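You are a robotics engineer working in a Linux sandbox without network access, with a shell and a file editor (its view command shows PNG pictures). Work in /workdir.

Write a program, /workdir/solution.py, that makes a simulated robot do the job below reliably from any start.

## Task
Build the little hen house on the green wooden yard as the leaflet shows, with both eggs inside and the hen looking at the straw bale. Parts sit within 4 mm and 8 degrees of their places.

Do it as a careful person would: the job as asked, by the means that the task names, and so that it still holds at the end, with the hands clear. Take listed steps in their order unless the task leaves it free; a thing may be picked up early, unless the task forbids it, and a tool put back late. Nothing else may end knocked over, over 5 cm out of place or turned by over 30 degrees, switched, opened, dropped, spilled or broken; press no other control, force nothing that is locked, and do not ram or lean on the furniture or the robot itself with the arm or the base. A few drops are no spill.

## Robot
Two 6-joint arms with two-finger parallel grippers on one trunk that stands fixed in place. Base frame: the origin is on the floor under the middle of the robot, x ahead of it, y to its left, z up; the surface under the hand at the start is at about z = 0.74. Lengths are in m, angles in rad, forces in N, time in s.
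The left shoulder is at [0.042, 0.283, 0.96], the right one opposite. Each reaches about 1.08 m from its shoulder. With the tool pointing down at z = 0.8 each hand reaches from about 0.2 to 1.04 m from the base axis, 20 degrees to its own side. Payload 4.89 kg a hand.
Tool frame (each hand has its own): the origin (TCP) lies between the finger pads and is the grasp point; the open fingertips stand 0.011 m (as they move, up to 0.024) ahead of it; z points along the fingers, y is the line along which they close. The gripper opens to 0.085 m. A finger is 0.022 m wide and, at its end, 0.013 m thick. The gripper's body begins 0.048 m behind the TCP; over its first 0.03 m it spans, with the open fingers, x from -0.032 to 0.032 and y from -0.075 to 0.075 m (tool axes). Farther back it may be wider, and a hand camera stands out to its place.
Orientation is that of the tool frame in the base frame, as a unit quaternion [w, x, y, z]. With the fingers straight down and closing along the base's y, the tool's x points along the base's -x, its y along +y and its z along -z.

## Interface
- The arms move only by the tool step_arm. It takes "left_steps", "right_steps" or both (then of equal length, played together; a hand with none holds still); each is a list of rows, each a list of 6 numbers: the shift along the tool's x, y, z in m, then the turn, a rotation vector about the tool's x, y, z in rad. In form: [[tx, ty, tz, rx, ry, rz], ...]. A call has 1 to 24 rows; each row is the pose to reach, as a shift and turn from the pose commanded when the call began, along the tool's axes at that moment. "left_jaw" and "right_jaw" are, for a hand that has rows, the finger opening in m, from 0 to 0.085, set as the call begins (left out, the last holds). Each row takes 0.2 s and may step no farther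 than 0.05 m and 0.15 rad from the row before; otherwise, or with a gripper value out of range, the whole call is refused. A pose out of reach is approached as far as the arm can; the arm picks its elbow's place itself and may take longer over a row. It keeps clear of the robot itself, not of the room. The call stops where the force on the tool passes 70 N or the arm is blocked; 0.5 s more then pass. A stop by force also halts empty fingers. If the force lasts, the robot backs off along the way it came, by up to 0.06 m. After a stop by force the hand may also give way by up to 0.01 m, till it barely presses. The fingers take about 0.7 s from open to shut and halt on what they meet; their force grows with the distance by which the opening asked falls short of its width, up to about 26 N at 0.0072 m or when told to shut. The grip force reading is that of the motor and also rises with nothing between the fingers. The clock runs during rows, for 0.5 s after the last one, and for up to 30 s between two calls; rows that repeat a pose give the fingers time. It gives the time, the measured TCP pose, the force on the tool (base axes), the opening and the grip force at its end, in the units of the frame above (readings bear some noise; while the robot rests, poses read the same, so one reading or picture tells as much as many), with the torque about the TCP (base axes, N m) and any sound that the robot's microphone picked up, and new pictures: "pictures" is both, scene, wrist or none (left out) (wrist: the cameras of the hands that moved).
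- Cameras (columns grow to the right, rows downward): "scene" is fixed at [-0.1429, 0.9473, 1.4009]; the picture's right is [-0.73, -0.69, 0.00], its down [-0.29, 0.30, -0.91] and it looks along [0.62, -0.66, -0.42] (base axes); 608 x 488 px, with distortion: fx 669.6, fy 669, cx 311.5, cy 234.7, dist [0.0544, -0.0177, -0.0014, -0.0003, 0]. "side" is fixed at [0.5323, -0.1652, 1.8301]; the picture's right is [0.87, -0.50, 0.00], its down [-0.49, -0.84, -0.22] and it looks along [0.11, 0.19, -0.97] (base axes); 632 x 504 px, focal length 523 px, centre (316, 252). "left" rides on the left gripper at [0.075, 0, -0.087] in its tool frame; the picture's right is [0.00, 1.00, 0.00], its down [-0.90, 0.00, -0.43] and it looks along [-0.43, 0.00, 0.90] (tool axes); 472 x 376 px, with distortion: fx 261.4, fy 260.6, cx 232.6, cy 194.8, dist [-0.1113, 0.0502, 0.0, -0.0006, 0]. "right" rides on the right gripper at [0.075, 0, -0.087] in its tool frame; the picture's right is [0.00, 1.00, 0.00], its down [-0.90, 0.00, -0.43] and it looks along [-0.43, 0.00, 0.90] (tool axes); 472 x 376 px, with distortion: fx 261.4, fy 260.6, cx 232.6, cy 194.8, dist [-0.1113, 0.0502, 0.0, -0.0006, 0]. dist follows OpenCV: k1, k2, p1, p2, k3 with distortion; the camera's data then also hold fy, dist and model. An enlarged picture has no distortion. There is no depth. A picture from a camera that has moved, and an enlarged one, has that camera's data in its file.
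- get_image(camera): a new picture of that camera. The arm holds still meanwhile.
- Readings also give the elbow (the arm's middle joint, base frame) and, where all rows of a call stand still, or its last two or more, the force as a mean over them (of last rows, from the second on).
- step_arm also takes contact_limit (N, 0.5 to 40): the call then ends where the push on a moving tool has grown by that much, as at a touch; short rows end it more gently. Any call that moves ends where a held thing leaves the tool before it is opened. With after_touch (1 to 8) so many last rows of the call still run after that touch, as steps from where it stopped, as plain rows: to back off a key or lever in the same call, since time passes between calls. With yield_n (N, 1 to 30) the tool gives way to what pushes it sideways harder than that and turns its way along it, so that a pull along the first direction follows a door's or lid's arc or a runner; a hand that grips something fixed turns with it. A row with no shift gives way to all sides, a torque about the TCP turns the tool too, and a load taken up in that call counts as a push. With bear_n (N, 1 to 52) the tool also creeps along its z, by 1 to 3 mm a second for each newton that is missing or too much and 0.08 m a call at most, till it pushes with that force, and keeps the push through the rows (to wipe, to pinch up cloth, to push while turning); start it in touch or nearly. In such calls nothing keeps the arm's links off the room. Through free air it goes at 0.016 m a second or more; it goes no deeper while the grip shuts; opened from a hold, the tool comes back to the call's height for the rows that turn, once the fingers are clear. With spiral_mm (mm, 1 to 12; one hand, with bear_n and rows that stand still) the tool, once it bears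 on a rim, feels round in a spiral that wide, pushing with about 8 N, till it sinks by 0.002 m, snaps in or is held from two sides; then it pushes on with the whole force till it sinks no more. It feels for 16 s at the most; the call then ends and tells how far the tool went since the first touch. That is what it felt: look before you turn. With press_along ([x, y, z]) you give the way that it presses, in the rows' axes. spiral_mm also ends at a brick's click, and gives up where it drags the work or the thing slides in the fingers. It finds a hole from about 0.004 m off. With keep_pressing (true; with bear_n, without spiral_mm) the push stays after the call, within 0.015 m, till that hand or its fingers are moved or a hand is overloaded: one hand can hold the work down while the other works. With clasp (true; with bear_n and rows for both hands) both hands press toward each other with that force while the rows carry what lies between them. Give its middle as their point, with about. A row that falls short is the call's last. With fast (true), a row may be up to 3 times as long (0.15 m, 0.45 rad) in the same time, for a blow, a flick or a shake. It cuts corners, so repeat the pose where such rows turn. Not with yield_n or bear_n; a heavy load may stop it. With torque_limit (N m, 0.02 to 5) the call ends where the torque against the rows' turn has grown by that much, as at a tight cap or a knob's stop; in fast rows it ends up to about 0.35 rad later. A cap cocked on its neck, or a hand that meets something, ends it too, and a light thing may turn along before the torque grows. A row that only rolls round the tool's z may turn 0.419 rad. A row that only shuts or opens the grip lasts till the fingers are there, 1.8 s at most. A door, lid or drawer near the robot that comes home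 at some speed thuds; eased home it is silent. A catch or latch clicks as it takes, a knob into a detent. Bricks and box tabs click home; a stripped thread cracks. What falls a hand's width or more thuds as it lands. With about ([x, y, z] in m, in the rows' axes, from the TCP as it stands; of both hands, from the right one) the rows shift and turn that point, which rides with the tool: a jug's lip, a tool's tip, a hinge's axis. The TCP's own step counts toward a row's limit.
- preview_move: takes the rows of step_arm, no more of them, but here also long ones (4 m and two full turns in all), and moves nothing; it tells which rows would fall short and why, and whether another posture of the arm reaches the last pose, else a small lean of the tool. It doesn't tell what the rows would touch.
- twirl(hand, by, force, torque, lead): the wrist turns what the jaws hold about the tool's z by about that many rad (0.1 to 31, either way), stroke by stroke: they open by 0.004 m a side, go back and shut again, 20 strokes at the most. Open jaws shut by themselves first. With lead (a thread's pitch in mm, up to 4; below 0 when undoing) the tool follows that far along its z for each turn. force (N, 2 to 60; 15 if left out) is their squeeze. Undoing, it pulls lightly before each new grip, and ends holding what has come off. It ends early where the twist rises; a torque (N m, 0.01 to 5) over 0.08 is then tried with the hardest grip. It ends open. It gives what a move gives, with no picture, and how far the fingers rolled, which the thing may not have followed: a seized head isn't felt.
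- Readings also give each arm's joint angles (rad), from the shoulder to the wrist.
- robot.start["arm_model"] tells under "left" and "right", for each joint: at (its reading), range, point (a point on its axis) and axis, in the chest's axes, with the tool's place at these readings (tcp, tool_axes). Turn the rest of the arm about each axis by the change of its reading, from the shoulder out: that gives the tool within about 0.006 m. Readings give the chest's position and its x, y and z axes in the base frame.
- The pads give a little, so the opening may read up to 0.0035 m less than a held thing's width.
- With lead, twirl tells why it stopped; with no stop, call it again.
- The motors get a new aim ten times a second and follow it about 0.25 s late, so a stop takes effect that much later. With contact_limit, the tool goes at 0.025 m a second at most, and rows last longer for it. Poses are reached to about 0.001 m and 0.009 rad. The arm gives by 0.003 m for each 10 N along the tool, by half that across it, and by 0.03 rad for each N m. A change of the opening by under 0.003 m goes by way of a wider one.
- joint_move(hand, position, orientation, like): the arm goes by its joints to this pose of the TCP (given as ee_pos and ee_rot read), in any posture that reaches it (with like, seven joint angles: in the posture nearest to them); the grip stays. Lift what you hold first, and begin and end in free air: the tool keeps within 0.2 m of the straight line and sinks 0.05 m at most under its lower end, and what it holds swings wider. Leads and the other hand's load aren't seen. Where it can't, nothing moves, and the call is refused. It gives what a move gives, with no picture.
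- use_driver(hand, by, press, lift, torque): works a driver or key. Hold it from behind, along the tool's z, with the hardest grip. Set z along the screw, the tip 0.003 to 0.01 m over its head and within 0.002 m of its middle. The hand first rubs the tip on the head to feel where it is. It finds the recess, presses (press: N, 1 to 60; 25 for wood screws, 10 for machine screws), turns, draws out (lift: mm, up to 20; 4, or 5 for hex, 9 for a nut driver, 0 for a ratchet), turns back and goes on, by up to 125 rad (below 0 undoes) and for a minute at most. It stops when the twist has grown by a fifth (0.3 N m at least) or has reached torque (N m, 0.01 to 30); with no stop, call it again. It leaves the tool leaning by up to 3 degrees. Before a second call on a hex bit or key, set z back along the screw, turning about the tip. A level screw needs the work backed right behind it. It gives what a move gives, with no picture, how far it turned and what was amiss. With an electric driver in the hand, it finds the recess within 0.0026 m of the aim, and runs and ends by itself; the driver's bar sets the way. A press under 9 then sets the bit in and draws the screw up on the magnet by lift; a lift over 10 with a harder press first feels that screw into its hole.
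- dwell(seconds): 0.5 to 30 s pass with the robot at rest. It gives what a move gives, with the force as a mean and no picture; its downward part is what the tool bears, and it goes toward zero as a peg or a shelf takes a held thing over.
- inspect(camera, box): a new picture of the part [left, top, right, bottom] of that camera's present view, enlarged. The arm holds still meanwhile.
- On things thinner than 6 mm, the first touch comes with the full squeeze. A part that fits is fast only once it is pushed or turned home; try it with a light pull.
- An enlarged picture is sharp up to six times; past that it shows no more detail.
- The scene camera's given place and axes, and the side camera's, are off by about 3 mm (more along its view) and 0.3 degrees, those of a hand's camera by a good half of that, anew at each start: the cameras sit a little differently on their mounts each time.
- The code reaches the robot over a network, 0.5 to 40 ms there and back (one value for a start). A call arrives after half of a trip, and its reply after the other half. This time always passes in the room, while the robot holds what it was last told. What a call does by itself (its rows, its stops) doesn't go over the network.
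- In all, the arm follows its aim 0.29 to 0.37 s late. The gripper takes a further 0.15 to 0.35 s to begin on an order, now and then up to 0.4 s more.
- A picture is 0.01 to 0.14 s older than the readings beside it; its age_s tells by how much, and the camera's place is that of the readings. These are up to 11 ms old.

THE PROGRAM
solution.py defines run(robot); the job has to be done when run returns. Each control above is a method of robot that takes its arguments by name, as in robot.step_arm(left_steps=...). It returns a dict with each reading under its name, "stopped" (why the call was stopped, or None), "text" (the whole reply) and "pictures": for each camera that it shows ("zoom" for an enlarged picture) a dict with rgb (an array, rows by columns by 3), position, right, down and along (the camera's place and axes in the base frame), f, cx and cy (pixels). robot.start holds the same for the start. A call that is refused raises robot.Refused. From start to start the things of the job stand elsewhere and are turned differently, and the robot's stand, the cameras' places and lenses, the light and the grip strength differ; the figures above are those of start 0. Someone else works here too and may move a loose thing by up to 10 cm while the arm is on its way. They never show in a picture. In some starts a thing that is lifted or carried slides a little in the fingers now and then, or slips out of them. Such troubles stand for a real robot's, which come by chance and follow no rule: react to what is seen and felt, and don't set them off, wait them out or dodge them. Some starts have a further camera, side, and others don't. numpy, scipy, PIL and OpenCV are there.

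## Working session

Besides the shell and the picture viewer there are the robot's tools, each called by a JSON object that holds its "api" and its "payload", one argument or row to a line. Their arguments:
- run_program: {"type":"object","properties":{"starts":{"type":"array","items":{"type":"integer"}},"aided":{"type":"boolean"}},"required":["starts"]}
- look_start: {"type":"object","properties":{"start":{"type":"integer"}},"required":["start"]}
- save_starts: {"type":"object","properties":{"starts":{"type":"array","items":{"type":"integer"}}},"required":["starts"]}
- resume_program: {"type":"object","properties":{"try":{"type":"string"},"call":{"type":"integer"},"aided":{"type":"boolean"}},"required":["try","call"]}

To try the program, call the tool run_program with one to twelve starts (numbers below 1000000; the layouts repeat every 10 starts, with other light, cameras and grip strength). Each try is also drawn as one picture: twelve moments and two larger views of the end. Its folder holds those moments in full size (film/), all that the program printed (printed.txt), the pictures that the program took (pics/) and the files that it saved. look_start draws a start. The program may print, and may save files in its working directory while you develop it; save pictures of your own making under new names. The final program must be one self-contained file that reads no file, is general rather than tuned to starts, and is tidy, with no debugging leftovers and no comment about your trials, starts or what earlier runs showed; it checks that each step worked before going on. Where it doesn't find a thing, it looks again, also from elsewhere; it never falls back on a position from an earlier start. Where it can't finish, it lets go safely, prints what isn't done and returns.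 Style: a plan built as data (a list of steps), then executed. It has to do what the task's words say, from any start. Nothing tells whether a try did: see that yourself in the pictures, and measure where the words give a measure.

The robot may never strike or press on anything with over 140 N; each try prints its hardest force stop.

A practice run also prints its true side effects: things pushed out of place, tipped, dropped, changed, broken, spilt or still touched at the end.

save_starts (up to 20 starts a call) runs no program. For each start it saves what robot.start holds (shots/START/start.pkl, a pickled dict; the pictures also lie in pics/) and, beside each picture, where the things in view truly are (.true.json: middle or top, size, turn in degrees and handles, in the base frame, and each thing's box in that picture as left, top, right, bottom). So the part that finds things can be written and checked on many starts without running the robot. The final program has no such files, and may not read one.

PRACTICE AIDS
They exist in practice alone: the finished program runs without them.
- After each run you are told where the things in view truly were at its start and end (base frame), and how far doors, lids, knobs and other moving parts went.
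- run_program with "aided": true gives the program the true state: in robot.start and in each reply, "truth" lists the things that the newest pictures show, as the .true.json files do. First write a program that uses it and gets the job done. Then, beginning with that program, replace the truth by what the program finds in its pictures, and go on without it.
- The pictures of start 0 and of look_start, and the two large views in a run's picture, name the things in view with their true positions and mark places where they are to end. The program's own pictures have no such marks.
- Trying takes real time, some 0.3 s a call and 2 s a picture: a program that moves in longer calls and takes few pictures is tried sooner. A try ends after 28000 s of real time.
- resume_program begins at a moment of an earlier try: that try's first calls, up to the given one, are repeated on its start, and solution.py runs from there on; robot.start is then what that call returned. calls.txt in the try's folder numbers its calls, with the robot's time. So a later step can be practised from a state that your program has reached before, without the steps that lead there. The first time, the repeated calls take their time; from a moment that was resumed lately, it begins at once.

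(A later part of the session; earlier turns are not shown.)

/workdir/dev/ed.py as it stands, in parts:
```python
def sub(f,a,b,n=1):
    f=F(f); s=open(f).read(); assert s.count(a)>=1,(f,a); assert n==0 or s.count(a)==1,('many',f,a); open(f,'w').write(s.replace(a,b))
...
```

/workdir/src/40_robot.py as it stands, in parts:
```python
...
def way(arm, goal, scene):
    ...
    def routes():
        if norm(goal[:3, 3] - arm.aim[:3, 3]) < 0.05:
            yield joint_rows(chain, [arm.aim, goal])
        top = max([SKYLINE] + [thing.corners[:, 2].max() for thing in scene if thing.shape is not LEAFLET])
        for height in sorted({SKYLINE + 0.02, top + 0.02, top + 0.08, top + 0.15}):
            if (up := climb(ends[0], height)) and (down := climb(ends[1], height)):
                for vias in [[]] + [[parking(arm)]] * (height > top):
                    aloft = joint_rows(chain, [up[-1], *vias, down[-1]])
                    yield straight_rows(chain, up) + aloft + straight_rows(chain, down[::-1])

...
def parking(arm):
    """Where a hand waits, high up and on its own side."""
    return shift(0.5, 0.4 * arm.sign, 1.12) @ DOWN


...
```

```bash
cd /workdir && cat src/30_vision.py
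```

```text
# ---------------------------------------------------------------- pictures

# Typical tints of each colour: (red - green, yellow - blue) as shares of the brightness.
TINTS = {GREEN: [(-0.13, 0.12), (-0.25, 0.2)], BLUE: [(-0.11, -0.14)], GREY: [(0.005, -0.015)],
         WOOD: [(0.03, 0.09), (0.08, 0.125), (0.095, 0.155)], PINK: [(0.14, 0.01), (0.19, 0.025)],
         YELLOW: [(0.02, 0.25), (0.085, 0.26), (0.11, 0.33)], ORANGE: [(0.165, 0.17), (0.18, 0.23), (0.25, 0.28), (0.36, 0.19)]}


def shade_table():
    """For each colour and tint number, how likely the tint is to be that colour. The last number stands for darkness."""
    tints = np.array(list(itertools.product(np.linspace(-0.4, 0.6, 100), repeat=2)))
    apart = np.array([norm(tints[:, None] - TINTS[colour]).min(1) for colour in range(ANY)])
    weight = np.exp((apart.min(0) - apart) / 0.012)
    table = np.c_[weight / weight.sum(0), np.full(ANY, 0.45)]
    return np.vstack([table, np.ones(table.shape[1])]).astype(np.float32)


SHADES = shade_table()
YARD_PAINT = np.array([0.675, 1.0, 0.54])
DICE = np.random.default_rng(0)


def tint_numbers(rgb):
    red, green, blue = np.moveaxis(rgb, -1, 0)
    total = red + green + blue + 0.03
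    a, b = (np.clip((v / total + 0.4) * 99 + 0.5, 0, 99).astype(np.int16) for v in (red - green, (red + green) / 2 - blue))
    return np.where(total < 0.3, 10000, 100 * a + b)


class View:
    """An undistorted picture, where it was taken from (the axes are right, down and along) and the hands at the time."""

    def __init__(self, picture, matrix, camera, hands=(), gains=1.0):
        self.pose, self.camera, self.hands = matrix, camera, list(hands)
        self.f, self.middle = picture['f'], np.array([picture['cx'], picture['cy']]) - 0.5
        self.rgb = np.asarray(picture['rgb'] * (gains / 255), np.float32)
        self.size = np.array(self.rgb.shape[1::-1])
        if picture.get('dist') is not None:
            lens, plain = (np.array([[self.f, 0, self.middle[0]], [0, fy, self.middle[1]], [0, 0, 1]])
                           for fy in (picture['fy'], self.f))
            self.rgb = cv2.undistort(self.rgb, lens, np.array(picture['dist']), None, plain)
        self.rgb = cv2.GaussianBlur(self.rgb, (0, 0), 0.8)

    @property
    def eye(self):
        return self.pose[:3, 3]

    def scale(self, point):
        """Pixels per metre at a point."""
        return self.f / norm(point - self.eye)

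    def project(self, points):
        local = (np.asarray(points) - self.eye) @ self.pose[:3, :3]
        return self.f * local[..., :2] / np.maximum(local[..., 2:], 1e-3) + self.middle

    def rays(self, pixels):
        flat = (np.asarray(pixels) - self.middle) / self.f
        return unit(np.concatenate([flat, np.ones_like(flat[..., :1])], -1)) @ self.pose[:3, :3].T

    def holds(self, pixels, border=0):
        return np.all((pixels >= border) & (pixels <= self.size - 1 - border), axis=-1)

    def sample(self, image, pixels):
        return cv2.remap(image, pixels.astype(np.float32), None, cv2.INTER_LINEAR, borderMode=cv2.BORDER_REPLICATE)

    def lookup(self, image, pixels):
        column, row = np.moveaxis(np.clip(pixels + 0.5, 0, self.size - 1).astype(int), -1, 0)
        return image[row, column]

    def depths(self, things):
        """How far off the given things and the hands are at each pixel."""
        coarse = np.dstack(np.meshgrid(*[np.arange(1.5, length, 4) for length in self.size]))
        depth = cast(things + self.hands, self.eye, self.rays(coarse.reshape(-1, 2)))[0].reshape(coarse.shape[:2])
        return cv2.resize(np.minimum(depth, 9).astype(np.float32), tuple(self.size), interpolation=cv2.INTER_NEAREST)

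    def covered(self, things):
        """The pixels on or next to the given things and the hands."""
        return cv2.dilate((self.depths(things) < 9).astype(np.uint8), np.ones((9, 9))) > 0


def white_balance(views):
    """The gains for red, green and blue under which the yard's paint shows its true colour in some views of it."""
    paint = np.vstack([view.rgb[SHADES[GREEN, tint_numbers(view.rgb)] > 0.9] for view in views])
    return YARD_PAINT / np.median(paint / paint[:, 1:2], axis=0)


def views_of(thing, views):
    return [view for view in views if view.holds(view.project(thing.centre), -0.5 * thing.shape.radius * view.scale(thing.centre))]


# ---------------------------------------------------------------- fitting outlines to pictures

def outline(thing, view, scene, count):
    """Points on a thing's visible edges, their normals in the picture, the colours on either side, and their spacing."""
    eye = apply(inverse(thing.pose), view.eye)
    segments = []
    for solid in thing.shape.solids:
        one, other = (solid.normals @ eye + solid.offsets > 0)[solid.sides.T]
        sharp = np.einsum('ij,ij->i', *solid.normals[solid.sides.T]) < 0.85
        segments += [solid.edges[(one != other) | (one & sharp)]] + [hole.edges for hole in solid.holes]
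    segments = apply(thing.pose, np.concatenate(segments))
    ends = view.project(segments)
    lengths = np.minimum(norm(ends[:, 1] - ends[:, 0]), 2000) + 1e-9
    total = np.cumsum(np.r_[lengths, 0])
    step = max(4.0, total[-1] / count)
    marks = np.arange(step / 2, total[-1], step)
    which = np.searchsorted(total, marks)
    share = ((total[which] - marks) / lengths[which])[:, None]
    points = segments[which, 0] * share + segments[which, 1] * (1 - share)
    normals = unit(ends[which, 1] - ends[which, 0]) @ np.array([[0.0, 1.0], [-1.0, 0.0]])
    inside = view.holds(view.project(points), 6)
    points, normals = points[inside], normals[inside]
    pixels, reach = view.project(points), norm(points - view.eye)
    rays = view.rays(np.vstack([pixels - 1.5 * normals, pixels + 1.5 * normals]))
    seen = cast([thing] + [other for other in scene if other is not thing] + view.hands, view.eye, rays)
    depth, owner, colour, facing = (a.reshape(2, len(points), *a.shape[1:]) for a in seen)
    behind, leeway = np.minimum(depth, 9) - reach, 2 * MM + 8 * reach / view.f
    own = (owner == 0) & (np.abs(behind) < leeway)
    hits = rays.reshape(facing.shape) * np.minimum(depth, 9)[..., None]
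    stepped = np.abs(((hits[0] - hits[1]) * facing).sum(2)).max(0) > 1.5 * MM
    differs = (colour[0] != colour[1]) | ((facing[0] * facing[1]).sum(1) < 0.85) | stepped
    keep = own.any(0) & (behind.min(0) > -leeway) & differs
    return points[keep], normals[keep], colour[:, keep], step


class Edges:
    """How well the picture matches each outline point of a thing, at each offset along the point's normal."""

    def __init__(self, thing, view, scene, search, count=700):
        self.thing, self.view, self.scale = thing, view, view.scale(thing.centre)
        self.points, self.normals, colours, self.spacing = outline(thing, view, scene, count)
        self.local = apply(inverse(view.pose), self.points)
        self.reach = int(np.clip(search * self.scale, 3, 70)) + 4
        self.offsets = np.arange(-self.reach, self.reach + 1)
        self.usable = len(self.points) >= 8
        if not self.usable:
            return
        along = self.normals[:, None, ::-1] * (1, -1)
        pixels = view.project(self.points)[:, None] + self.normals[:, None] * self.offsets[:, None]
        strip = sum(view.sample(view.rgb, pixels + along * k) for k in (-1.5, 0, 1.5)) / 3
        self.slope = norm(np.gradient(strip, axis=1)) / (strip.mean(2) + 0.25)
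        peak = (self.slope >= np.roll(self.slope, 1, 1)) & (self.slope > np.roll(self.slope, -1, 1))
        peak[:, :3] = peak[:, -3:] = False
        self.match = peak * view.holds(pixels) * self.slope ** 2 / (self.slope ** 2 + 0.035 ** 2)
        tints = tint_numbers(strip)
        for here, across, aside in ((colours[0], colours[1], 3), (colours[1], colours[0], -3)):
            beside = np.roll(tints, aside, 1)
            telling = (here == ANY) & ~np.isin(across, (GREY, WOOD, ANY))
            agreement = SHADES[here[:, None], beside] - 0.6 * telling[:, None] * SHADES[across[:, None], beside]
            self.match *= np.minimum(0.25 + 1.2 * agreement, 1)

    def motion(self, frame):
        """Pixels along each normal for a twist of the points, given in a frame."""
        flat = self.local[:, :2] / self.local[:, 2:]
        gradient = np.c_[self.normals, -(self.normals * flat).sum(1)] * self.view.f / self.local[:, 2:]
        gradient = gradient @ self.view.pose[:3, :3].T @ frame[:3, :3]
        return np.c_[gradient, np.cross(apply(inverse(frame), self.points), gradient)]

    def nearest(self, expected, spread):
        """The offset of the likeliest edge near the expected one, and how far it is to be trusted."""
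        likely = self.match / (1 + ((self.offsets - expected[:, None]) / spread) ** 2) ** 2
        rows, best = np.arange(len(likely)), np.clip(likely.argmax(1), 1, 2 * self.reach - 1)
        left, top, right = (self.slope[rows, best + k] for k in (-1, 0, 1))
        fine = np.clip(0.5 * (right - left) / np.maximum(2 * top - left - right, 1e-6), -0.5, 0.5)
        return self.offsets[best] + fine, likely[rows, best]

    def support(self, offsets, spread):
        """The summed match for each row of offsets, where an edge counts within about a spread of pixels."""
        width = max(spread, 1.0)
        blurred = self.match @ np.exp(-0.5 * ((self.offsets[:, None] - self.offsets) / width) ** 2)
        columns = np.clip(offsets + self.reach + 0.5, 0, 2 * self.reach).astype(int)
        return np.minimum(blurred, 1)[np.arange(len(self.points)), columns].sum(1)


@dataclass(eq=False)
class Unknown:
    """A pose to be found. It may differ from its first value by about `slack` along the axes of `frame`."""
    frame: np.ndarray
    slack: np.ndarray
    things: list = ()
    views: list = ()
    twist: np.ndarray = field(default_factory=lambda: np.zeros(6))

    def advance(self, step):
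        self.twist = self.twist + step
        change = pose(step[:3], from_rotvec(step[3:]))
        for thing in self.things:
            thing.pose = squared(self.frame @ change @ inverse(self.frame) @ thing.pose)
        for view in self.views:
            view.pose = view.pose @ change

    def motion(self, edges):
        if edges.thing in self.things:
            return edges.motion(self.frame)
        return -edges.motion(edges.view.pose) if edges.view in self.views else None


def slack(shifts, turns):
    """Likely errors, from mm and degrees."""
    return np.r_[np.broadcast_to(shifts, 3) * MM, np.broadcast_to(turns, 3) * DEG]


def edges_of(things, views, scene, search, count=700):
    every = (Edges(thing, view, scene, search, count) for thing in things for view in views_of(thing, views))
    return [edges for edges in every if edges.usable]


def fit(things, views, scene, unknowns, searches):
    """Adjusts the unknowns till the things' outlines lie on the pictures' edges; searches are in mm."""
    stiffness = np.concatenate([1 / unknown.slack ** 2 for unknown in unknowns])
    for search in searches:
        blocks = []
        for edges in edges_of(things, views, scene, 2 * search * MM):
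            motions = {k: motion for k, unknown in enumerate(unknowns) if (motion := unknown.motion(edges)) is not None}
            blocks.append((edges, [6 * k + i for k in motions for i in range(6)], np.hstack(list(motions.values()))))
        step, so_far = np.zeros(len(stiffness)), np.concatenate([unknown.twist for unknown in unknowns])
        for spread in search * MM * np.geomspace(1, 0.4, 6):
            normal, right = np.diag(stiffness), -stiffness * so_far
            for edges, columns, motion in blocks:
                width = max(spread * edges.scale, 1.0)
                offset, weight = edges.nearest(motion @ step[columns], width)
                weighted = motion.T * (weight / (1 + len(weight) / 60) / (0.3 + 0.25 * width ** 2))
                normal[np.ix_(columns, columns)] += weighted @ motion
                right[columns] += weighted @ offset
            step = np.linalg.solve(normal, right)
        for k, unknown in enumerate(unknowns):
            unknown.advance(step[6 * k:6 * k + 6])


def align(thing, views, scene, unknown):
    """Tries many twists within the unknown's slack, and takes the one under which most outline points meet edges."""
    span = unknown.slack[:3].max() + unknown.slack[3:].max() * thing.shape.radius * 0.6
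    strips = [(edges, edges.motion(unknown.frame)) for edges in edges_of([thing], views, scene, 2.5 * span, 250)]
    count = sum(len(edges.points) for edges, _ in strips) + 1
    twists = np.zeros((1, 6))
    for size in (1, 0.5, 0.25, 0.12):
        twists = np.vstack([twists, twists[DICE.integers(len(twists), size=700)] + DICE.normal(size=(700, 6)) * unknown.slack * size])
        score = sum(edges.support(twists @ motion.T, 0.3 * size * span * edges.scale) for edges, motion in strips) / count
        twists = twists[np.argsort(0.006 * norm(twists / unknown.slack) ** 2 - score)[:25]]
    unknown.advance(twists[0])


@dataclass
class Likeness:
    """share: from 0 to 1, how well the pictures bear a pose out; weight: the mm of outline for it, less those against."""
    share: float
    weight: float

    @property
    def refutes(self):
        return self.share < 0.2 and self.weight < -15


def likeness(thing, views, scene):
    strips = edges_of([thing], views, scene, 2 * MM, 400)
    found = [edges.nearest(np.zeros(len(edges.points)), max(2.0, 0.8 * MM * edges.scale))[1] for edges in strips]
    if not found:
        return Likeness(0.0, 0.0)
    lengths = np.concatenate([np.full(len(edges.points), edges.spacing / edges.scale / MM) for edges in strips])
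    colours, agreement = [], []
    for edges in strips:
        corners = np.clip(edges.view.project(thing.corners), 0, edges.view.size - 1)
        pixels = DICE.uniform(corners.min(0), corners.max(0), (500, 2))
        others = [other for other in scene if other is not thing] + edges.view.hands
        _, owner, colour, _ = cast([thing] + others, edges.view.eye, edges.view.rays(pixels))
        counted = (owner == 0) & (colour != ANY)
        main = SHADES[thing.shape.colour, tint_numbers(edges.view.lookup(edges.view.rgb, pixels))]
        colours += list(colour[counted])
        agreement += list(np.where(colour == thing.shape.colour, main, 1 - main)[counted])
    colours, agreement, found = np.array(colours), np.array(agreement), np.concatenate(found)
    filled = min([(agreement[colours == c].sum() + 5) / ((colours == c).sum() + 5) / (0.85 if c == thing.shape.colour else 0.5)
                  for c in set(colours)] + [1])
    return Likeness(filled * found.sum() / (len(found) + 10), (filled * found - 0.35) @ lengths)


def measure(thing, views, scene, leeway, axes=np.eye(3)):
    """Corrects a thing's pose from pictures, by about the leeway along the axes at most, and tells how well it then fits."""
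    unknown = Unknown(pose(thing.centre, axes), leeway, [thing])
    align(thing, views, scene, unknown)
    fit([thing], views, scene, [unknown], (1.5, 0.7))
    return likeness(thing, views, scene)


# ---------------------------------------------------------------- searching pictures

def flat_guesses(shape, views, centre, extent, yaws):
    """Likely poses of a thing that stands level, from the rim of its face at the height of `centre`."""
    cell, body = 2.5 * MM, shape.solids[0]
    level = 0.0 if shape is LEAFLET else body.high[2]
    grid = centre + np.dstack(np.meshgrid(*[np.arange(-half, half, cell) for half in extent], [0]))
    ways = ring(1, sides=16)
    total, seen = np.zeros((16, *grid.shape[:2]), np.float32), np.full(grid.shape[:2], 0.3, np.float32)
    for view in views:
        pixels = view.project(grid)
        clear = view.holds(pixels, 4) & (view.lookup(view.depths([]), pixels) > 1)
        clear = cv2.erode(clear.astype(np.uint8), np.ones((5, 5)))
        flat = view.sample(cv2.GaussianBlur(view.rgb, (0, 0), 0.3 * cell * view.f / (view.eye[2] - centre[2])), pixels)
        down, right, _ = np.gradient(flat) / (flat.mean(2, keepdims=True) + 0.25)
        slopes = np.array([norm(right * x + down * y) for x, y in ways[:8]])
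        slopes = np.maximum(slopes - np.roll(slopes, 4, 0), 0)
        shade = SHADES[shape.colour, tint_numbers(flat)]
        for k, step in enumerate((2 * ways[:, ::-1]).round().astype(int)):
            inner, outer = np.roll(shade, step, (0, 1)), np.roll(shade, -step, (0, 1))
            total[k] += clear * slopes[k % 8] / (slopes[k % 8] + 0.1) * inner * (1 - outer * (shape.colour != WOOD))
        seen += clear
    evidence = [cv2.GaussianBlur(layer / seen, (0, 0), 0.9) for layer in total]
    rim = []
    for piece in (body, *body.holes):
        for a, b in piece.edges[np.all(np.abs(piece.edges[..., 2] - level) < 1e-6, axis=1)]:
            outward = unit(np.cross(b - a, Z))
            outward *= np.sign(outward @ (a - piece.centre)) * (1 if piece is body else -1)
            count = int(norm(b - a) / (12 * MM))
            rim += [(a + (b - a) * (k + 0.5) / count, outward) for k in range(count)]
    points, normals = np.array(rim).transpose(1, 0, 2)
    border = int(norm(points).max() / cell) + 2
    evidence, (height, width), peaks = np.pad(evidence, ((0, 0), (border, border), (border, border))), seen.shape, []
    for yaw in yaws:
        steps = (apply(turn(Z, yaw), points) / cell).round().astype(int) + border
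        layers = ((heading(normals.T) + yaw) / 22.5).round().astype(int) % 16
        score = sum(evidence[k, y:y + height, x:x + width] for k, (x, y, _) in zip(layers, steps))
        for _ in range(3):
            row, column = np.unravel_index(score.argmax(), score.shape)
            peaks.append((-score[row, column], pose(grid[row, column] - level * Z) @ turn(Z, yaw)))
            cv2.circle(score, (int(column), int(row)), 12, 0, -1)
    return distinct([matrix for _, matrix in sorted(peaks, key=lambda peak: peak[0])], 25 * MM, 15, 4)


def distinct(poses, distance, degrees, count, twins=(np.eye(4),)):
    """The first few of the poses that differ from each other."""
    kept, copies = [], np.zeros((0, 4, 4))
    for matrix in poses:
        cosines = (np.einsum('kij,ij->k', copies[:, :3, :3], matrix[:3, :3]) - 1) / 2
        if not np.any((norm(copies[:, :3, 3] - matrix[:3, 3]) < distance) & (cosines > np.cos(degrees * DEG))):
            kept.append(matrix)
            copies = np.vstack([copies, matrix @ np.array(twins)])
            if len(kept) == count:
                break
    return kept


class Blots:
    """The patches of a colour in a view that the known things don't account for."""

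    def __init__(self, view, colour, scene):
        self.view, self.depth = view, view.depths(scene)
        alike = [thing for thing in scene if any(solid.colour == colour for solid in thing.shape.solids)]
        holders = [thing for thing in alike if thing.shape in SEATS]
        known, on_holder = view.covered([thing for thing in alike if thing not in holders]), view.covered(holders)
        if (on_holder & ~known).any():
            brightness = view.rgb.sum(2)
            known |= on_holder & (brightness < 1.35 * np.median(brightness[on_holder & ~known]))
        coloured = SHADES[colour, tint_numbers(view.rgb)] > 0.5
        self.mask, self.unsure = coloured & ~known, coloured & known
        self.distance = cv2.distanceTransform((~self.mask).astype(np.uint8), cv2.DIST_L2, 3)

    def misfit(self, points, tolerance):
        """From 0 where a point falls on a patch to 1 where it is well off; 0.5 where the view can't tell."""
        pixels, reach = self.view.project(points), norm(points - self.view.eye)
        hidden = ~self.view.holds(pixels) | (self.view.lookup(self.depth, pixels) < reach - 5 * MM)
        off = np.minimum(self.view.lookup(self.distance, pixels) * reach / self.view.f / tolerance, 1)
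        return np.where(hidden | self.view.lookup(self.unsure, pixels), np.minimum(off, 0.5), off)

    def patch(self, points):
        """The pixels of the patches that most of the points fall on."""
        labels = cv2.connectedComponents(self.mask.astype(np.uint8))[1]
        pixels = self.view.project(points)
        counts = np.bincount(self.view.lookup(labels, pixels) * self.view.holds(pixels))
        return np.argwhere(np.isin(labels, 1 + np.flatnonzero(counts[1:] > 0.08 * len(points))))[:, ::-1]


def spread_out(points, count):
    """Some of the points, as far from each other as may be."""
    chosen, apart = [], norm(points - points.mean(0))
    for _ in range(min(count, len(points))):
        chosen.append(points[apart.argmax()])
        apart = np.minimum(apart, norm(points - chosen[-1])) if len(chosen) > 1 else norm(points - chosen[-1])
    return np.array(chosen)


def colour_spots(part, blots, centre, extent):
    """Clouds of points around `centre`, which is at the table's height, where the views agree on the part's colour."""
    points = []
    for blot in blots:
        pixels = np.argwhere(blot.mask)[:, ::-1]
        if len(pixels):
            rays = blot.view.rays(pixels[DICE.integers(len(pixels), size=min(len(pixels), 4000))])
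            heights = centre[2] + np.minimum(DICE.exponential(0.04, len(rays)), 0.2)
            points += list(blot.view.eye + rays * ((heights - blot.view.eye[2]) / np.minimum(rays[:, 2], -0.05))[:, None])
    points = np.reshape(points, (-1, 3))
    points = points[np.all(np.abs(points - centre)[:, :2] < extent, axis=1)]
    misfits = np.array([blot.misfit(points, 3 * MM) for blot in blots])
    seen = (misfits < 0.5).sum(0)
    points = points[((misfits == 1).sum(0) <= 0.25 * seen) & (seen >= 2)]
    spots = []
    while len(points) >= 10 and len(spots) < 5:
        near = norm(points - points[DICE.integers(len(points), size=40), None]) < 1.2 * part.radius
        spots.append(points[near[near.sum(1).argmax()]])
        points = points[norm(points - spots[-1].mean(0)) > 1.3 * part.radius]
    return [spot for spot in spots if len(spot) >= 10]


def resting_turns(part, count):
    """Rotations of a part: half of them lay it on a face of its hull, the others are any at all."""
    hull = ConvexHull(part.corners)
    sides = part.corners[hull.simplices]
    areas = norm(np.cross(sides[:, 1] - sides[:, 0], sides[:, 2] - sides[:, 0]))
    downs = hull.equations[DICE.choice(len(areas), count // 2, p=areas / areas.sum()), :3] + DICE.normal(size=(count // 2, 3)) * 0.03
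    lying = from_rotvec(np.outer(DICE.uniform(-np.pi, np.pi, len(downs)), Z)) @ from_rotvec(swing(unit(downs), -Z))
    return np.concatenate([lying, Rotation.random(count // 2, random_state=DICE).as_matrix()])


def colour_guesses(part, blots, spot, floor):
    """Likely poses of a part, lying in any way, that cover a spot of its colour and no more."""
    probes = spread_out(np.vstack([Shape(solid).wire for solid in part.solids if solid.colour == part.colour]), 40) - part.centre
    ways, hull = ring(1, sides=12), part.corners[ConvexHull(part.corners).vertices] - part.centre
    patches = sorted([(blot, blot.patch(spot)) for blot in blots], key=lambda pair: -len(pair[1]))[:4]
    patches = [(blot, (pixels @ ways.T).max(0)) for blot, pixels in patches if len(pixels)]
    turns = resting_turns(part, 3000)
    centres = spot.mean(0) + DICE.normal(size=(len(turns), 3)) * 0.15 * part.radius
    centres[::2, 2] = floor + 4 * MM - (turns[::2, 2] @ hull.T).min(1)
    for size in (1, 0.7, 0.5, 0.35, 0.25, 0.15, 0.1, 0.0):
        points = centres[:, None] + probes @ turns.transpose(0, 2, 1)
        tolerance = 2 * MM + (0.1 + 0.4 * size) * part.radius
        height = centres[:, 2] + (turns[:, 2] @ hull.T).min(1) - floor
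        cost = 20 * np.maximum(-height, 0) + np.maximum(height - 0.01, 0)
        for blot, reach in patches:
            uncovered = (reach - (blot.view.project(points) @ ways.T).max(1)) / blot.view.scale(spot.mean(0))
            cost += (blot.misfit(points, tolerance).mean(1) + 0.5 * np.clip(uncovered / tolerance, 0, 1).mean(1)) / len(patches)
        best = [pose(centres[k], turns[k]) for k in np.argsort(cost)[:500]]
        best = np.array(distinct(best, 0.4 * part.radius, 30, 25, [pose(rotation=twin[:3, :3]) for twin in part.twins]))
        parents = np.r_[np.arange(len(best)), (DICE.uniform(size=1200) ** 1.5 * len(best)).astype(int)]
        twists = DICE.normal(size=(len(parents), 6)) * size * np.repeat([0.12 * part.radius, 0.2], 3)
        twists[:len(best)] = 0
        centres, turns = best[parents, :3, 3] + twists[:, :3], from_rotvec(twists[:, 3:]) @ best[parents, :3, :3]
    return [matrix @ shift(*-part.centre) for matrix in best[:6]]


def rated(things, views, scene, leeway):
    """The things, each corrected from the pictures, with their likenesses; the best borne out comes first."""
    return sorted([(thing, measure(thing, views, scene, leeway)) for thing in things], key=lambda pair: -pair[1].weight)


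def level_candidates(shape, views, scene, centre, extent, yaws):
    """Where a thing that stands level may be, with the face that has its rim at the height of `centre`."""
    leeway = slack(3, 2) if isinstance(shape, Part) else slack((3, 3, 2), (0.01, 0.01, 1.5))
    return rated([Thing(shape, guess) for guess in flat_guesses(shape, views, centre, extent, yaws)], views, scene, leeway)


def loose_candidates(part, views, scene, centre, extent):
    """Where a loose part may be, around a `centre` at the table's height."""
    if part.colour == WOOD:
        return level_candidates(part, views, scene, centre + 16 * MM * Z, extent, np.arange(-90, 90, 3))
    blots = [Blots(view, part.colour, scene) for view in views]
    guesses = [guess for spot in colour_spots(part, blots, centre, extent)[:3]
               for guess in colour_guesses(part, blots, spot, centre[2])]
    return rated([Thing(part, guess) for guess in guesses], views, scene, slack(1 + 0.04 * part.radius / MM, 7))


def seated_parts(holder, views, scene, stock):
    """Which parts of a stock stand in a holder's slots. They hide each other, so each slot is judged again with the others filled."""
    seats = [Thing(part, holder.pose @ seat) for part, seats in SEATS[holder.shape].items() for seat in seats]
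    slots = distinct([shift(*seat.pose[:2, 3]) for seat in seats], 20 * MM, 1, len(seats))
    options = [[seat for seat in seats if norm((seat.pose - slot)[:2, 3]) < 20 * MM] for slot in slots]
    ratings = [[] for _ in slots]
    for index in 2 * list(range(len(slots))):
        others = scene + [rating[0][0] for k, rating in enumerate(ratings) if rating and k != index]
        every = rated(options[index], views, others, slack((1.2, 1.2, 0.6), 1.4))
        options[index] = [thing for thing, seen in every if seen.share > 0.03][:5]
        ratings[index] = [(thing, seen.weight + 1) for thing, seen in every if seen.share > 0.35]
    best = [[next((pair for pair in rating if pair[0].shape is part), (None, 0)) for part in stock] for rating in ratings]
    chosen = linear_sum_assignment(np.array([[weight for _, weight in row] for row in best]), maximize=True)
    return [best[slot][index][0] for slot, index in zip(*chosen) if best[slot][index][0]]
```

```bash
cd /workdir && cat dev/dv.py dev/ed.py dev/t11.py dev/e4.py dev/lg.sh dev/m.py
```

```text
import pickle,glob,sys,time,os
for _f in sorted(glob.glob('/workdir/src/*.py')): exec(compile(open(_f).read(),_f,'exec'))
np.set_printoptions(precision=2,suppress=True,linewidth=200)
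def camera_pose(p): return squared(pose(p['position'], np.c_[p['right'], p['down'], p['along']]))
def quat2R(q): return Rotation.from_quat([q[1],q[2],q[3],q[0]]).as_matrix()
def overlay(view,things,scene=(),scale=1,count=2500):
    im=cv2.resize((np.clip(view.rgb,0,1)*255).astype(np.uint8),None,fx=scale,fy=scale,interpolation=cv2.INTER_CUBIC)
    for t in things:
        pts=outline(t,view,list(scene)+list(things),count)[0]
        for p in ((view.project(pts)+0.5)*scale-0.5): cv2.circle(im,tuple(np.round(p*8).astype(int)),6,(255,0,0) if t.shape.colour not in(ORANGE,PINK) else (0,255,255),-1,cv2.LINE_AA,3)
    return im
def sheet_png(ims,out='/workdir/v/m.png',cols=4):
    w=max(i.shape[1] for i in ims);h=max(i.shape[0] for i in ims);cols=min(cols,len(ims))
    W=np.zeros((h*((len(ims)+cols-1)//cols),w*cols,3),np.uint8)
    for k,i in enumerate(ims): W[k//cols*h:k//cols*h+i.shape[0],k%cols*w:k%cols*w+i.shape[1]]=i
    cv2.imwrite(out,W[...,::-1])
MOUNTS={'left':MOUNT.copy(),'right':MOUNT.copy()}
def tool_of(p,h): return pose(p['reply'][h+'_ee_pos'],quat2R(p['reply'][h+'_ee_rot']))
def load(f,h=None):
    p=pickle.load(open(f if f.endswith('pkl') else f+'.pkl','rb')); h=h or p['side']; hands=[]
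    if h+'_ee_pos' in p['reply']:
        tool=pose(p['reply'][h+'_ee_pos'],camera_pose(p)[:3,:3]@MOUNT[:3,:3].T)
        hands=[hand_at(tool_of(p,s),p['reply'][s+'_width']) for s in('left','right')]
    else: tool=camera_pose(p)@inverse(shift(0,0,-0.0015*(h=='right'))@MOUNT)
    v=View(p,tool@MOUNTS[h],h,hands); v.p=p; v.tool=tool; return v
def rectify(v,frame,xr,zr,s=0.1,grid=10):
    X_,Z_=np.meshgrid(np.arange(*xr,s),np.arange(zr[1],zr[0],-s))
    px=v.project(apply(frame,np.dstack([X_,0*X_,Z_])*MM))
    im=(np.clip(v.sample(v.rgb,px),0,1)*255).astype(np.uint8)
    for x in range(int(np.ceil(xr[0]/grid))*grid,xr[1],grid):
        u=int((x-xr[0])/s); im[::3,u]=(0,255,255); cv2.putText(im,str(x),(u+2,10),0,.4,(0,0,255))
    for z in range(int(np.ceil((zr[0]+1)/grid))*grid,zr[1],grid):
        u=int((zr[1]-z)/s); im[u,::3]=(0,255,255); cv2.putText(im,str(z),(0,u-2),0,.4,(0,0,255))
    return im
def dataset(n):
    """views of a survey run, with calibrated mounts"""
    D=glob.glob(f'/workdir/runs/01[01]_start{n}')[0]+'/'
    truth=pickle.load(open(D+'truth.pkl','rb')); truth=truth['things'] if isinstance(truth,dict) else truth
    H,m=pickle.load(open(D+'cal.pkl','rb')); MOUNTS.update(m)
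    names=[os.path.basename(f)[:-4] for f in sorted(glob.glob(D+'*.pkl')) if 'truth' not in f and 'cal.' not in f]
    return H,{k:load(D+k) for k in names},truth
NAMES={'grooved post':(POST,0),'plain wall':(PLAIN_WALL,0),'window wall':(WINDOW_WALL,0),'doorway wall':(DOOR_WALL,0),'ceiling frame':(FRAME,90),'roof gable':(GABLE,0),'hen house roof':(ROOF,90),'nesting block':(NEST,90),'wooden egg':(EGG,0)}
def truth_things(H,tr):
    out=[Thing(YARD,H),Thing(TRAY,H@shift(-.081,-.336,-.0255)),Thing(WALL_RACK,H@shift(.083,-.280,-.0255)),Thing(POST_RACK,H@shift(-.0025,.177,-.0255)),
         Thing(HEN,H@shift(-.117,-.370,-.0215)@turn(Z,-90))]
    for t in tr:
        if t['name'] in NAMES: s,y=NAMES[t['name']]; out.append(Thing(s,shift(*t['centre'])@turn(Z,t['yaw']+y)@shift(*-s.centre)))
    return out
def nm(s): return getattr(s,'name',None) or [k for k,v in globals().items() if v is s][0]
def scene_of(n):
    H,l=pickle.load(open('/workdir/dev/scenes.pkl','rb'))[n]
    return H,[Thing(globals()[k],p) for k,p in l]
def fake_body():
    class R: start=pickle.load(open('/workdir/shots/0/start.pkl','rb'))
    return Body(R)
def tell(t): return 'lean %2.0f>%4.0f cam %4.0f'%(angle(t[:3,2],-Z),heading(t[:3,2]),heading(t[:3,0]))
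def load_ov(f):
    d=pickle.load(open(f,'rb')); vs=[]
    for v in d['views']:
        o=View.__new__(View); o.rgb=cv2.imdecode(v['png'],1).astype(np.float32)/255; o.pose=v['pose']; o.f=v['f']; o.middle=v['middle']; o.camera=v['camera']
        o.size=np.array(o.rgb.shape[1::-1]); o.hands=[hand_at(p,w*MM) for w,p in v['hands']]; vs.append(o)
    mk=lambda l:[Thing(globals()[k],p) for k,p in l if k]
    return mk(d['things']),mk(d['scene']),vs
def restore(folder,call):
    class R: start=pickle.load(open(folder+'/start.pkl','rb'))
    b=Builder(R); s=pickle.load(open(folder+'/state_%04d.pkl'%call,'rb')); mk=lambda k: Thing(globals()[k[0]],k[1])
    b.fixed,b.loose,b.built=[mk(k) for k in s['fixed']],[mk(k) for k in s['loose']],{n:mk(k) for n,k in s['built'].items()}; b.yard=b.fixed[0]
    for a,(aim,jaw,mount,gains,held,src) in zip(b.arms,s['arms']):
        a.jaw,a.mount,a.gains,a.held=jaw,mount,gains,mk(held) if held else None; put(a,aim,jaw)
    return b
def put(a,tool,w):
    r=a.body.reply=dict(a.body.reply); a.aim=tool; r[a.side+'_ee_pos']=tool[:3,3]; r[a.side+'_ee_rot']=np.roll(Rotation.from_matrix(tool[:3,:3]).as_quat(),1); r[a.side+'_width']=w
def rel(b,m):
    m=inverse(b.yard.pose)@m; return '%s tilt %.1f yaw %.1f'%((m[:3,3]/MM).round(1),angle(m[:3,2],Z),heading(m[:3,0]))
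def sub(f,a,b,n=1):
    f=F(f); s=open(f).read(); assert s.count(a)>=1,(f,a); assert n==0 or s.count(a)==1,('many',f,a); open(f,'w').write(s.replace(a,b))
def F(f):
    import glob
    return f if '/' in f else glob.glob(f'/workdir/src/{f}*')[0]
def redef(f,name,new):
    """replace a def/class (any indent) by name"""
    import re
    f=F(f); L=open(f).read().split('\n')
    i=next(k for k,l in enumerate(L) if re.match(r'\s*(def|class) %s\b'%name,l)); ind=len(L[i])-len(L[i].lstrip())
    j=i+1
    while j<len(L) and (not L[j].strip() or len(L[j])-len(L[j].lstrip())>ind): j+=1
    while not L[j-1].strip(): j-=1
    L[i:j]=new.strip('\n').split('\n') if new.strip() else []
    open(f,'w').write('\n'.join(L))
# plans every step offline from a saved state; prints picks, rooms and CPU
exec(open('/workdir/dev/dv.py').read())
cv2.setNumThreads(1)
D='/workdir/runs/'+sys.argv[1]; b=restore(D,int(sorted(glob.glob(D+'/state_*'))[0][-8:-4]))
for a in b.arms: put(a,parking(a),OPEN)
for step in PLAN:
    t0=time.process_time(); place=Thing(step.part,b.place(step))
    things=sorted((t for t in b.loose if t.shape is step.part),key=lambda t:norm(t.centre-place.centre))
    if not things: print(step.name,'missing'); b.built[step.name]=place; continue
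    if len(sys.argv)>2 and not any(k in step.name for k in sys.argv[2:]): b.loose.remove(things[0]); b.built[step.name]=place; continue
    picks=next((p for t in things if (p:=best_picks(b.arms,[t,place],b.scene,1))),None); t1=time.process_time()
    if not picks: print(step.name,'NO DIRECT PICK %.0fs'%(t1-t0)); b.loose.remove(things[0]); b.built[step.name]=place; continue
    p=picks[0]; a=p.arm; a.jaw=p.grasp.width+SPREAD; put(a,a.aim,a.jaw); w1=way(a,p.tool@shift(z=-STANDOFF),b.scene)
    b.loose.remove(p.thing); r0=elbow_room(a,p.tool,p.grasp.width,step.part.depth+HOVER,b.scene); a.held=Thing(step.part,inverse(p.twin@p.grasp.tool)); up=shift(z=step.part.depth+HOVER); put(a,up@p.tool,p.grasp.width)
    tool=b.placing(a,step); w2=way(a,up@tool,b.scene); r1=elbow_room(a,tool,p.grasp.width,step.part.depth+HOVER,b.scene)
    a.held=None; b.built[step.name]=place; put(a,tool@shift(z=-STANDOFF),a.jaw); w3=way(a,parking(a),b.scene); put(a,parking(a),OPEN)
    print('%-16s %s cost %.0f(%.0f) w %.0f tip %s %s -> %s room %.1f %.1f ways %s cpu %.0f+%.0f'%(step.name,a.side[0],p.cost,p.grasp.cost,p.grasp.width/MM,(apply(p.grasp.tool,(0,0,tip_depth(p.grasp.width)))/MM).round(),tell(p.tool),tell(tool),r0/MM,r1/MM,[len(w or []) for w in (w1,w2,w3)],t1-t0,time.process_time()-t1))
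def _load_state(b, f):
    s = pickle.load(open(f, 'rb')); mk = lambda k: Thing(globals()[k[0]], k[1])
    b.fixed, b.loose, b.built = [mk(k) for k in s['fixed']], [mk(k) for k in s['loose']], {n: mk(k) for n, k in s['built'].items()}; b.yard = b.fixed[0]
    for a, (aim, jaw, mount, gains, held, src) in zip(b.arms, s['arms']): a.mount, a.gains = mount, gains
def EXPERIMENT(b):
    import glob
    _load_state(b, sorted(glob.glob('/workdir/runs/013_start48/state_*'))[0])
    left, arm = b.arms
    thing = min((t for t in b.loose if t.shape is WINDOW_WALL), key=lambda t: t.centre[1])
    tool = lambda: min((thing.pose @ tw @ shift_mm(z=34 + 24.5) @ DOWN for tw in about_z(2)), key=lambda m: m[0, 0])
    b.park(left); b.travel(arm, tool() @ shift(z=-STANDOFF), 0.011)
    measure(thing, [arm.view(thing.corners)], b.scene, slack((2, 2, 0.7), (1.2, 1.2, 3)))
    _log('watch', b.watch(left, [thing], [], [arm.now, arm.posture(tool(), 0.011)]))
    for rep in range(4):
        arm.settle(tool() @ shift(z=-STANDOFF), 1.2 * MM)
        stopped = arm.slide(arm.aim @ shift(z=STANDOFF), pace=0.004, contact_limit=4)
        _log(stopped, _rel(arm.tool), arm.body.reply['text'].replace('\n', ' | ')[-400:])
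        if stopped:
            for k in range(4):
                arm.slide(arm.aim @ shift(z=0.001), rest=2); r = arm.body.reply
                _log(_rel(arm.tool), r['right_ft_force'], r['right_ft_torque'])
            pts = np.vstack([thing.corners, arm.tool[:3, 3] + 0.04 * Z])
            _save('contact', [thing, hand_at(arm.tool, arm.width)], [arm.view(pts), left.view(pts)], b.scene)
        arm.slide(arm.aim @ shift(z=-STANDOFF), pace=0.008, rest=2)
    b.finish = lambda: None
#!/bin/bash
# dev/lg.sh run_start from-pattern [n]
grep -v "^.\{10\} *like\|  fit \[" runs/$1/log.txt | sed "s/{'contact_limit': \([0-9]*\)}/cl\1/; s/  */ /g; s/ov\///" | awk -v p="$2" -v n="${3:-60}" '$0~p&&!s{s=1} s&&c++<n' | cut -c1-${W:-175}
import sys,cv2,numpy as np
ims=[cv2.imread(f) for f in sys.argv[1:]]
W=1888; rows=[[]]; 
for f,i in zip(sys.argv[1:],ims):
    cv2.putText(i,f.split('/')[-1][:14],(4,14),0,.5,(255,255,255),1)
    if sum(x.shape[1] for x in rows[-1])+i.shape[1]>W: rows.append([])
    rows[-1].append(i)
out=[]
for r in rows:
    if not r: continue
    h=max(x.shape[0] for x in r); R=np.zeros((h,W,3),np.uint8); x0=0
    for x in r: R[:x.shape[0],x0:x0+x.shape[1]]=x; x0+=x.shape[1]
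    out.append(R)
O=np.vstack(out); used=max(sum(x.shape[1] for x in r) for r in rows)
cv2.imwrite('/workdir/v/m.png',O[:,:used])
```

```bash
cd /workdir && python3 - <<'E'
exec(open('dev/ed.py').read())
sub('40',"for vias in [[]] + [[parking(arm)]] * (height > top):","for vias in ([], [parking(arm)]) if height > top else ([],):")
E
grep -n "\] \* " src/*.py | cut -c1-170
(OMP_NUM_THREADS=1 python3 dev/t11.py 013_start46 gable roof bale hen vane > /tmp/a46.txt 2>&1 &) ; OMP_NUM_THREADS=1 timeout 500 python3 dev/t11.py 013_start42 ; cat /tmp/a46.txt
```

```text
src/10_shapes.py:98:    return unit(np.cross(start, end)) * angle(start, end)[..., None] * DEG
src/30_vision.py:38:        self.rgb = np.asarray(picture['rgb'] * (gains / 255), np.float32)
src/30_vision.py:111:    points = segments[which, 0] * share + segments[which, 1] * (1 - share)
src/30_vision.py:123:    differs = (colour[0] != colour[1]) | ((facing[0] * facing[1]).sum(1) < 0.85) | stepped
src/30_vision.py:140:        along = self.normals[:, None, ::-1] * (1, -1)
src/30_vision.py:141:        pixels = view.project(self.points)[:, None] + self.normals[:, None] * self.offsets[:, None]
src/30_vision.py:151:            agreement = SHADES[here[:, None], beside] - 0.6 * telling[:, None] * SHADES[across[:, None], beside]
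src/30_vision.py:157:        gradient = np.c_[self.normals, -(self.normals * flat).sum(1)] * self.view.f / self.local[:, 2:]
src/40_robot.py:24:        flat = points + inboard[:, None] * across
src/40_robot.py:36:            return vector[0] * np.cos(bearing) + vector[1] * np.sin(bearing)
src/40_robot.py:42:        tilt = np.arccos(np.clip(self.sign * (z[0] * np.sin(bearing) - z[1] * np.cos(bearing)), -1, 1))
src/40_robot.py:43:        roll = np.arctan2(*(outward(axis) * np.cos(pitch) + axis[2] * np.sin(pitch) for axis in (y, -x)))
src/40_robot.py:135:        poses = list(poses) + [poses[-1]] * rest
src/40_robot.py:178:            goals = [shift(z=0.025) @ self.aim] + [self.aim @ shift(z=-0.025)] * (not self.held)
src/40_robot.py:200:        pixels = np.clip(lens['f'] * flat * (1 + k1 * square + k2 * square ** 2) + (lens['cx'], lens['cy']), 0, size)
src/50_grasps.py:34:    contact = origin + (steps[:, None, None] * up + steps[:, None] * np.cross(axis, up)).reshape(-1, 3)
src/60_site.py:141:                    holders += [thing] * (shape in SEATS)
src/70_main.py:158:                arm.follow([arm.aim] * 3, bear_n=5, spiral_mm=2, press_along=(-arm.aim[2, :3]).tolist())
src/70_main.py:273:            for action in [self.put_aside] * bool(arm.held) + [self.park]:
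nest             l cost 73(22) w 68 tip [ 0.  0. 10.] lean  0>-138 cam  130 -> lean  0> 174 cam  180 room 6.0 3.5 ways [24, 22, 18] cpu 6+1
left egg         r cost 95(44) w 25 tip [ 0. -0. 11.] lean  0> 134 cam -150 -> lean  0> 174 cam -150 room 4.0 2.5 ways [16, 24, 26] cpu 6+1
right egg        r cost 94(44) w 25 tip [ 0. -0. 11.] lean  0>  75 cam  -90 -> lean  0> 174 cam  -90 room 4.2 2.5 ways [19, 23, 25] cpu 5+1
back left post   l cost 65(21) w 18 tip [ 0.  0. 54.] lean  0> 151 cam  180 -> lean  0> 174 cam  180 room 6.0 6.0 ways [14, 19, 16] cpu 2+1
back right post  l cost 68(21) w 18 tip [ 0.  0. 54.] lean  0> 150 cam  180 -> lean  0> 174 cam  180 room 6.0 6.0 ways [16, 22, 19] cpu 0+1
front left post  l cost 60(21) w 18 tip [ 0.  0. 54.] lean  0>  -8 cam  180 -> lean  0> 174 cam  180 room 6.0 6.0 ways [13, 19, 14] cpu 0+1
front right post l cost 59(21) w 18 tip [ 0.  0. 54.] lean  0> -23 cam  180 -> lean  0> 174 cam  180 room 6.0 6.0 ways [12, 22, 17] cpu 0+1
back wall        r cost 70(18) w 4 tip [ 0.  0. 50.] lean  2>  89 cam  180 -> lean  0> 174 cam  -90 room 6.0 6.0 ways [18, 20, 25] cpu 3+1
left wall        r cost 70(18) w 4 tip [ 0.  0. 50.] lean  3>  89 cam  180 -> lean  0> 174 cam  180 room 6.0 6.0 ways [17, 18, 26] cpu 2+1
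right wall       r cost 66(18) w 4 tip [ 0.  0. 50.] lean  2>  92 cam  180 -> lean  0> 174 cam  180 room 6.0 6.0 ways [16, 17, 22] cpu 1+1
front wall       r cost 71(23) w 4 tip [ 0.  0. 56.] lean  2>  91 cam  180 -> lean  0> 174 cam  -90 room 6.0 6.0 ways [16, 20, 24] cpu 2+1
ceiling frame    l cost 93(51) w 28 tip [48. -0.  4.] lean  0> 148 cam -115 -> lean  0> 174 cam  -90 room 3.4 6.0 ways [16, 23, 15] cpu 6+1
back gable       l cost 63(12) w 4 tip [-0.  0.  5.] lean  0> 165 cam  180 -> lean  0> 174 cam   90 room 5.1 5.2 ways [25, 24, 15] cpu 1+1
front gable missing
roof             l cost 69(21) w 16 tip [0. 0. 2.] lean  3>-164 cam  104 -> lean  0> 174 cam  180 room 6.0 6.0 ways [16, 27, 13] cpu 3+1
straw bale       l cost 78(25) w 44 tip [-1.  0. 18.] lean 16> -73 cam  107 -> lean 15>  -0 cam  180 room 6.0 2.8 ways [23, 33, 14] cpu 51+1
hen              r cost 125(46) w 14 tip [-16.   0.  43.] lean 60> -90 cam   89 -> lean 60>  90 cam  -90 room 5.9 5.6 ways [26, 58, 23] cpu 58+1
weather vane missing
back gable       r cost 68(17) w 4 tip [-0.  0. 21.] lean  0> -79 cam  180 -> lean  0> -97 cam  -90 room 6.0 6.0 ways [20, 24, 20] cpu 2+1
front gable      r cost 60(12) w 4 tip [-0.  0.  5.] lean  0> -61 cam -180 -> lean  0> -97 cam  -90 room 6.0 5.2 ways [19, 28, 19] cpu 0+1
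roof             l cost 69(21) w 16 tip [0. 0. 2.] lean  3>-162 cam  106 -> lean  0> -97 cam  180 room 6.0 6.0 ways [16, 26, 14] cpu 3+1
straw bale       r cost 79(25) w 44 tip [-3.  0. 19.] lean 14> 164 cam  163 -> lean 15>  -0 cam   -0 room 6.0 4.8 ways [16, 50, 34] cpu 68+1
hen              r cost 124(54) w 14 tip [-21.   0.  33.] lean 45> -89 cam   89 -> lean 45>  90 cam  -90 room 6.0 3.0 ways [22, 53, 21] cpu 59+1
weather vane NO DIRECT PICK 2s
```

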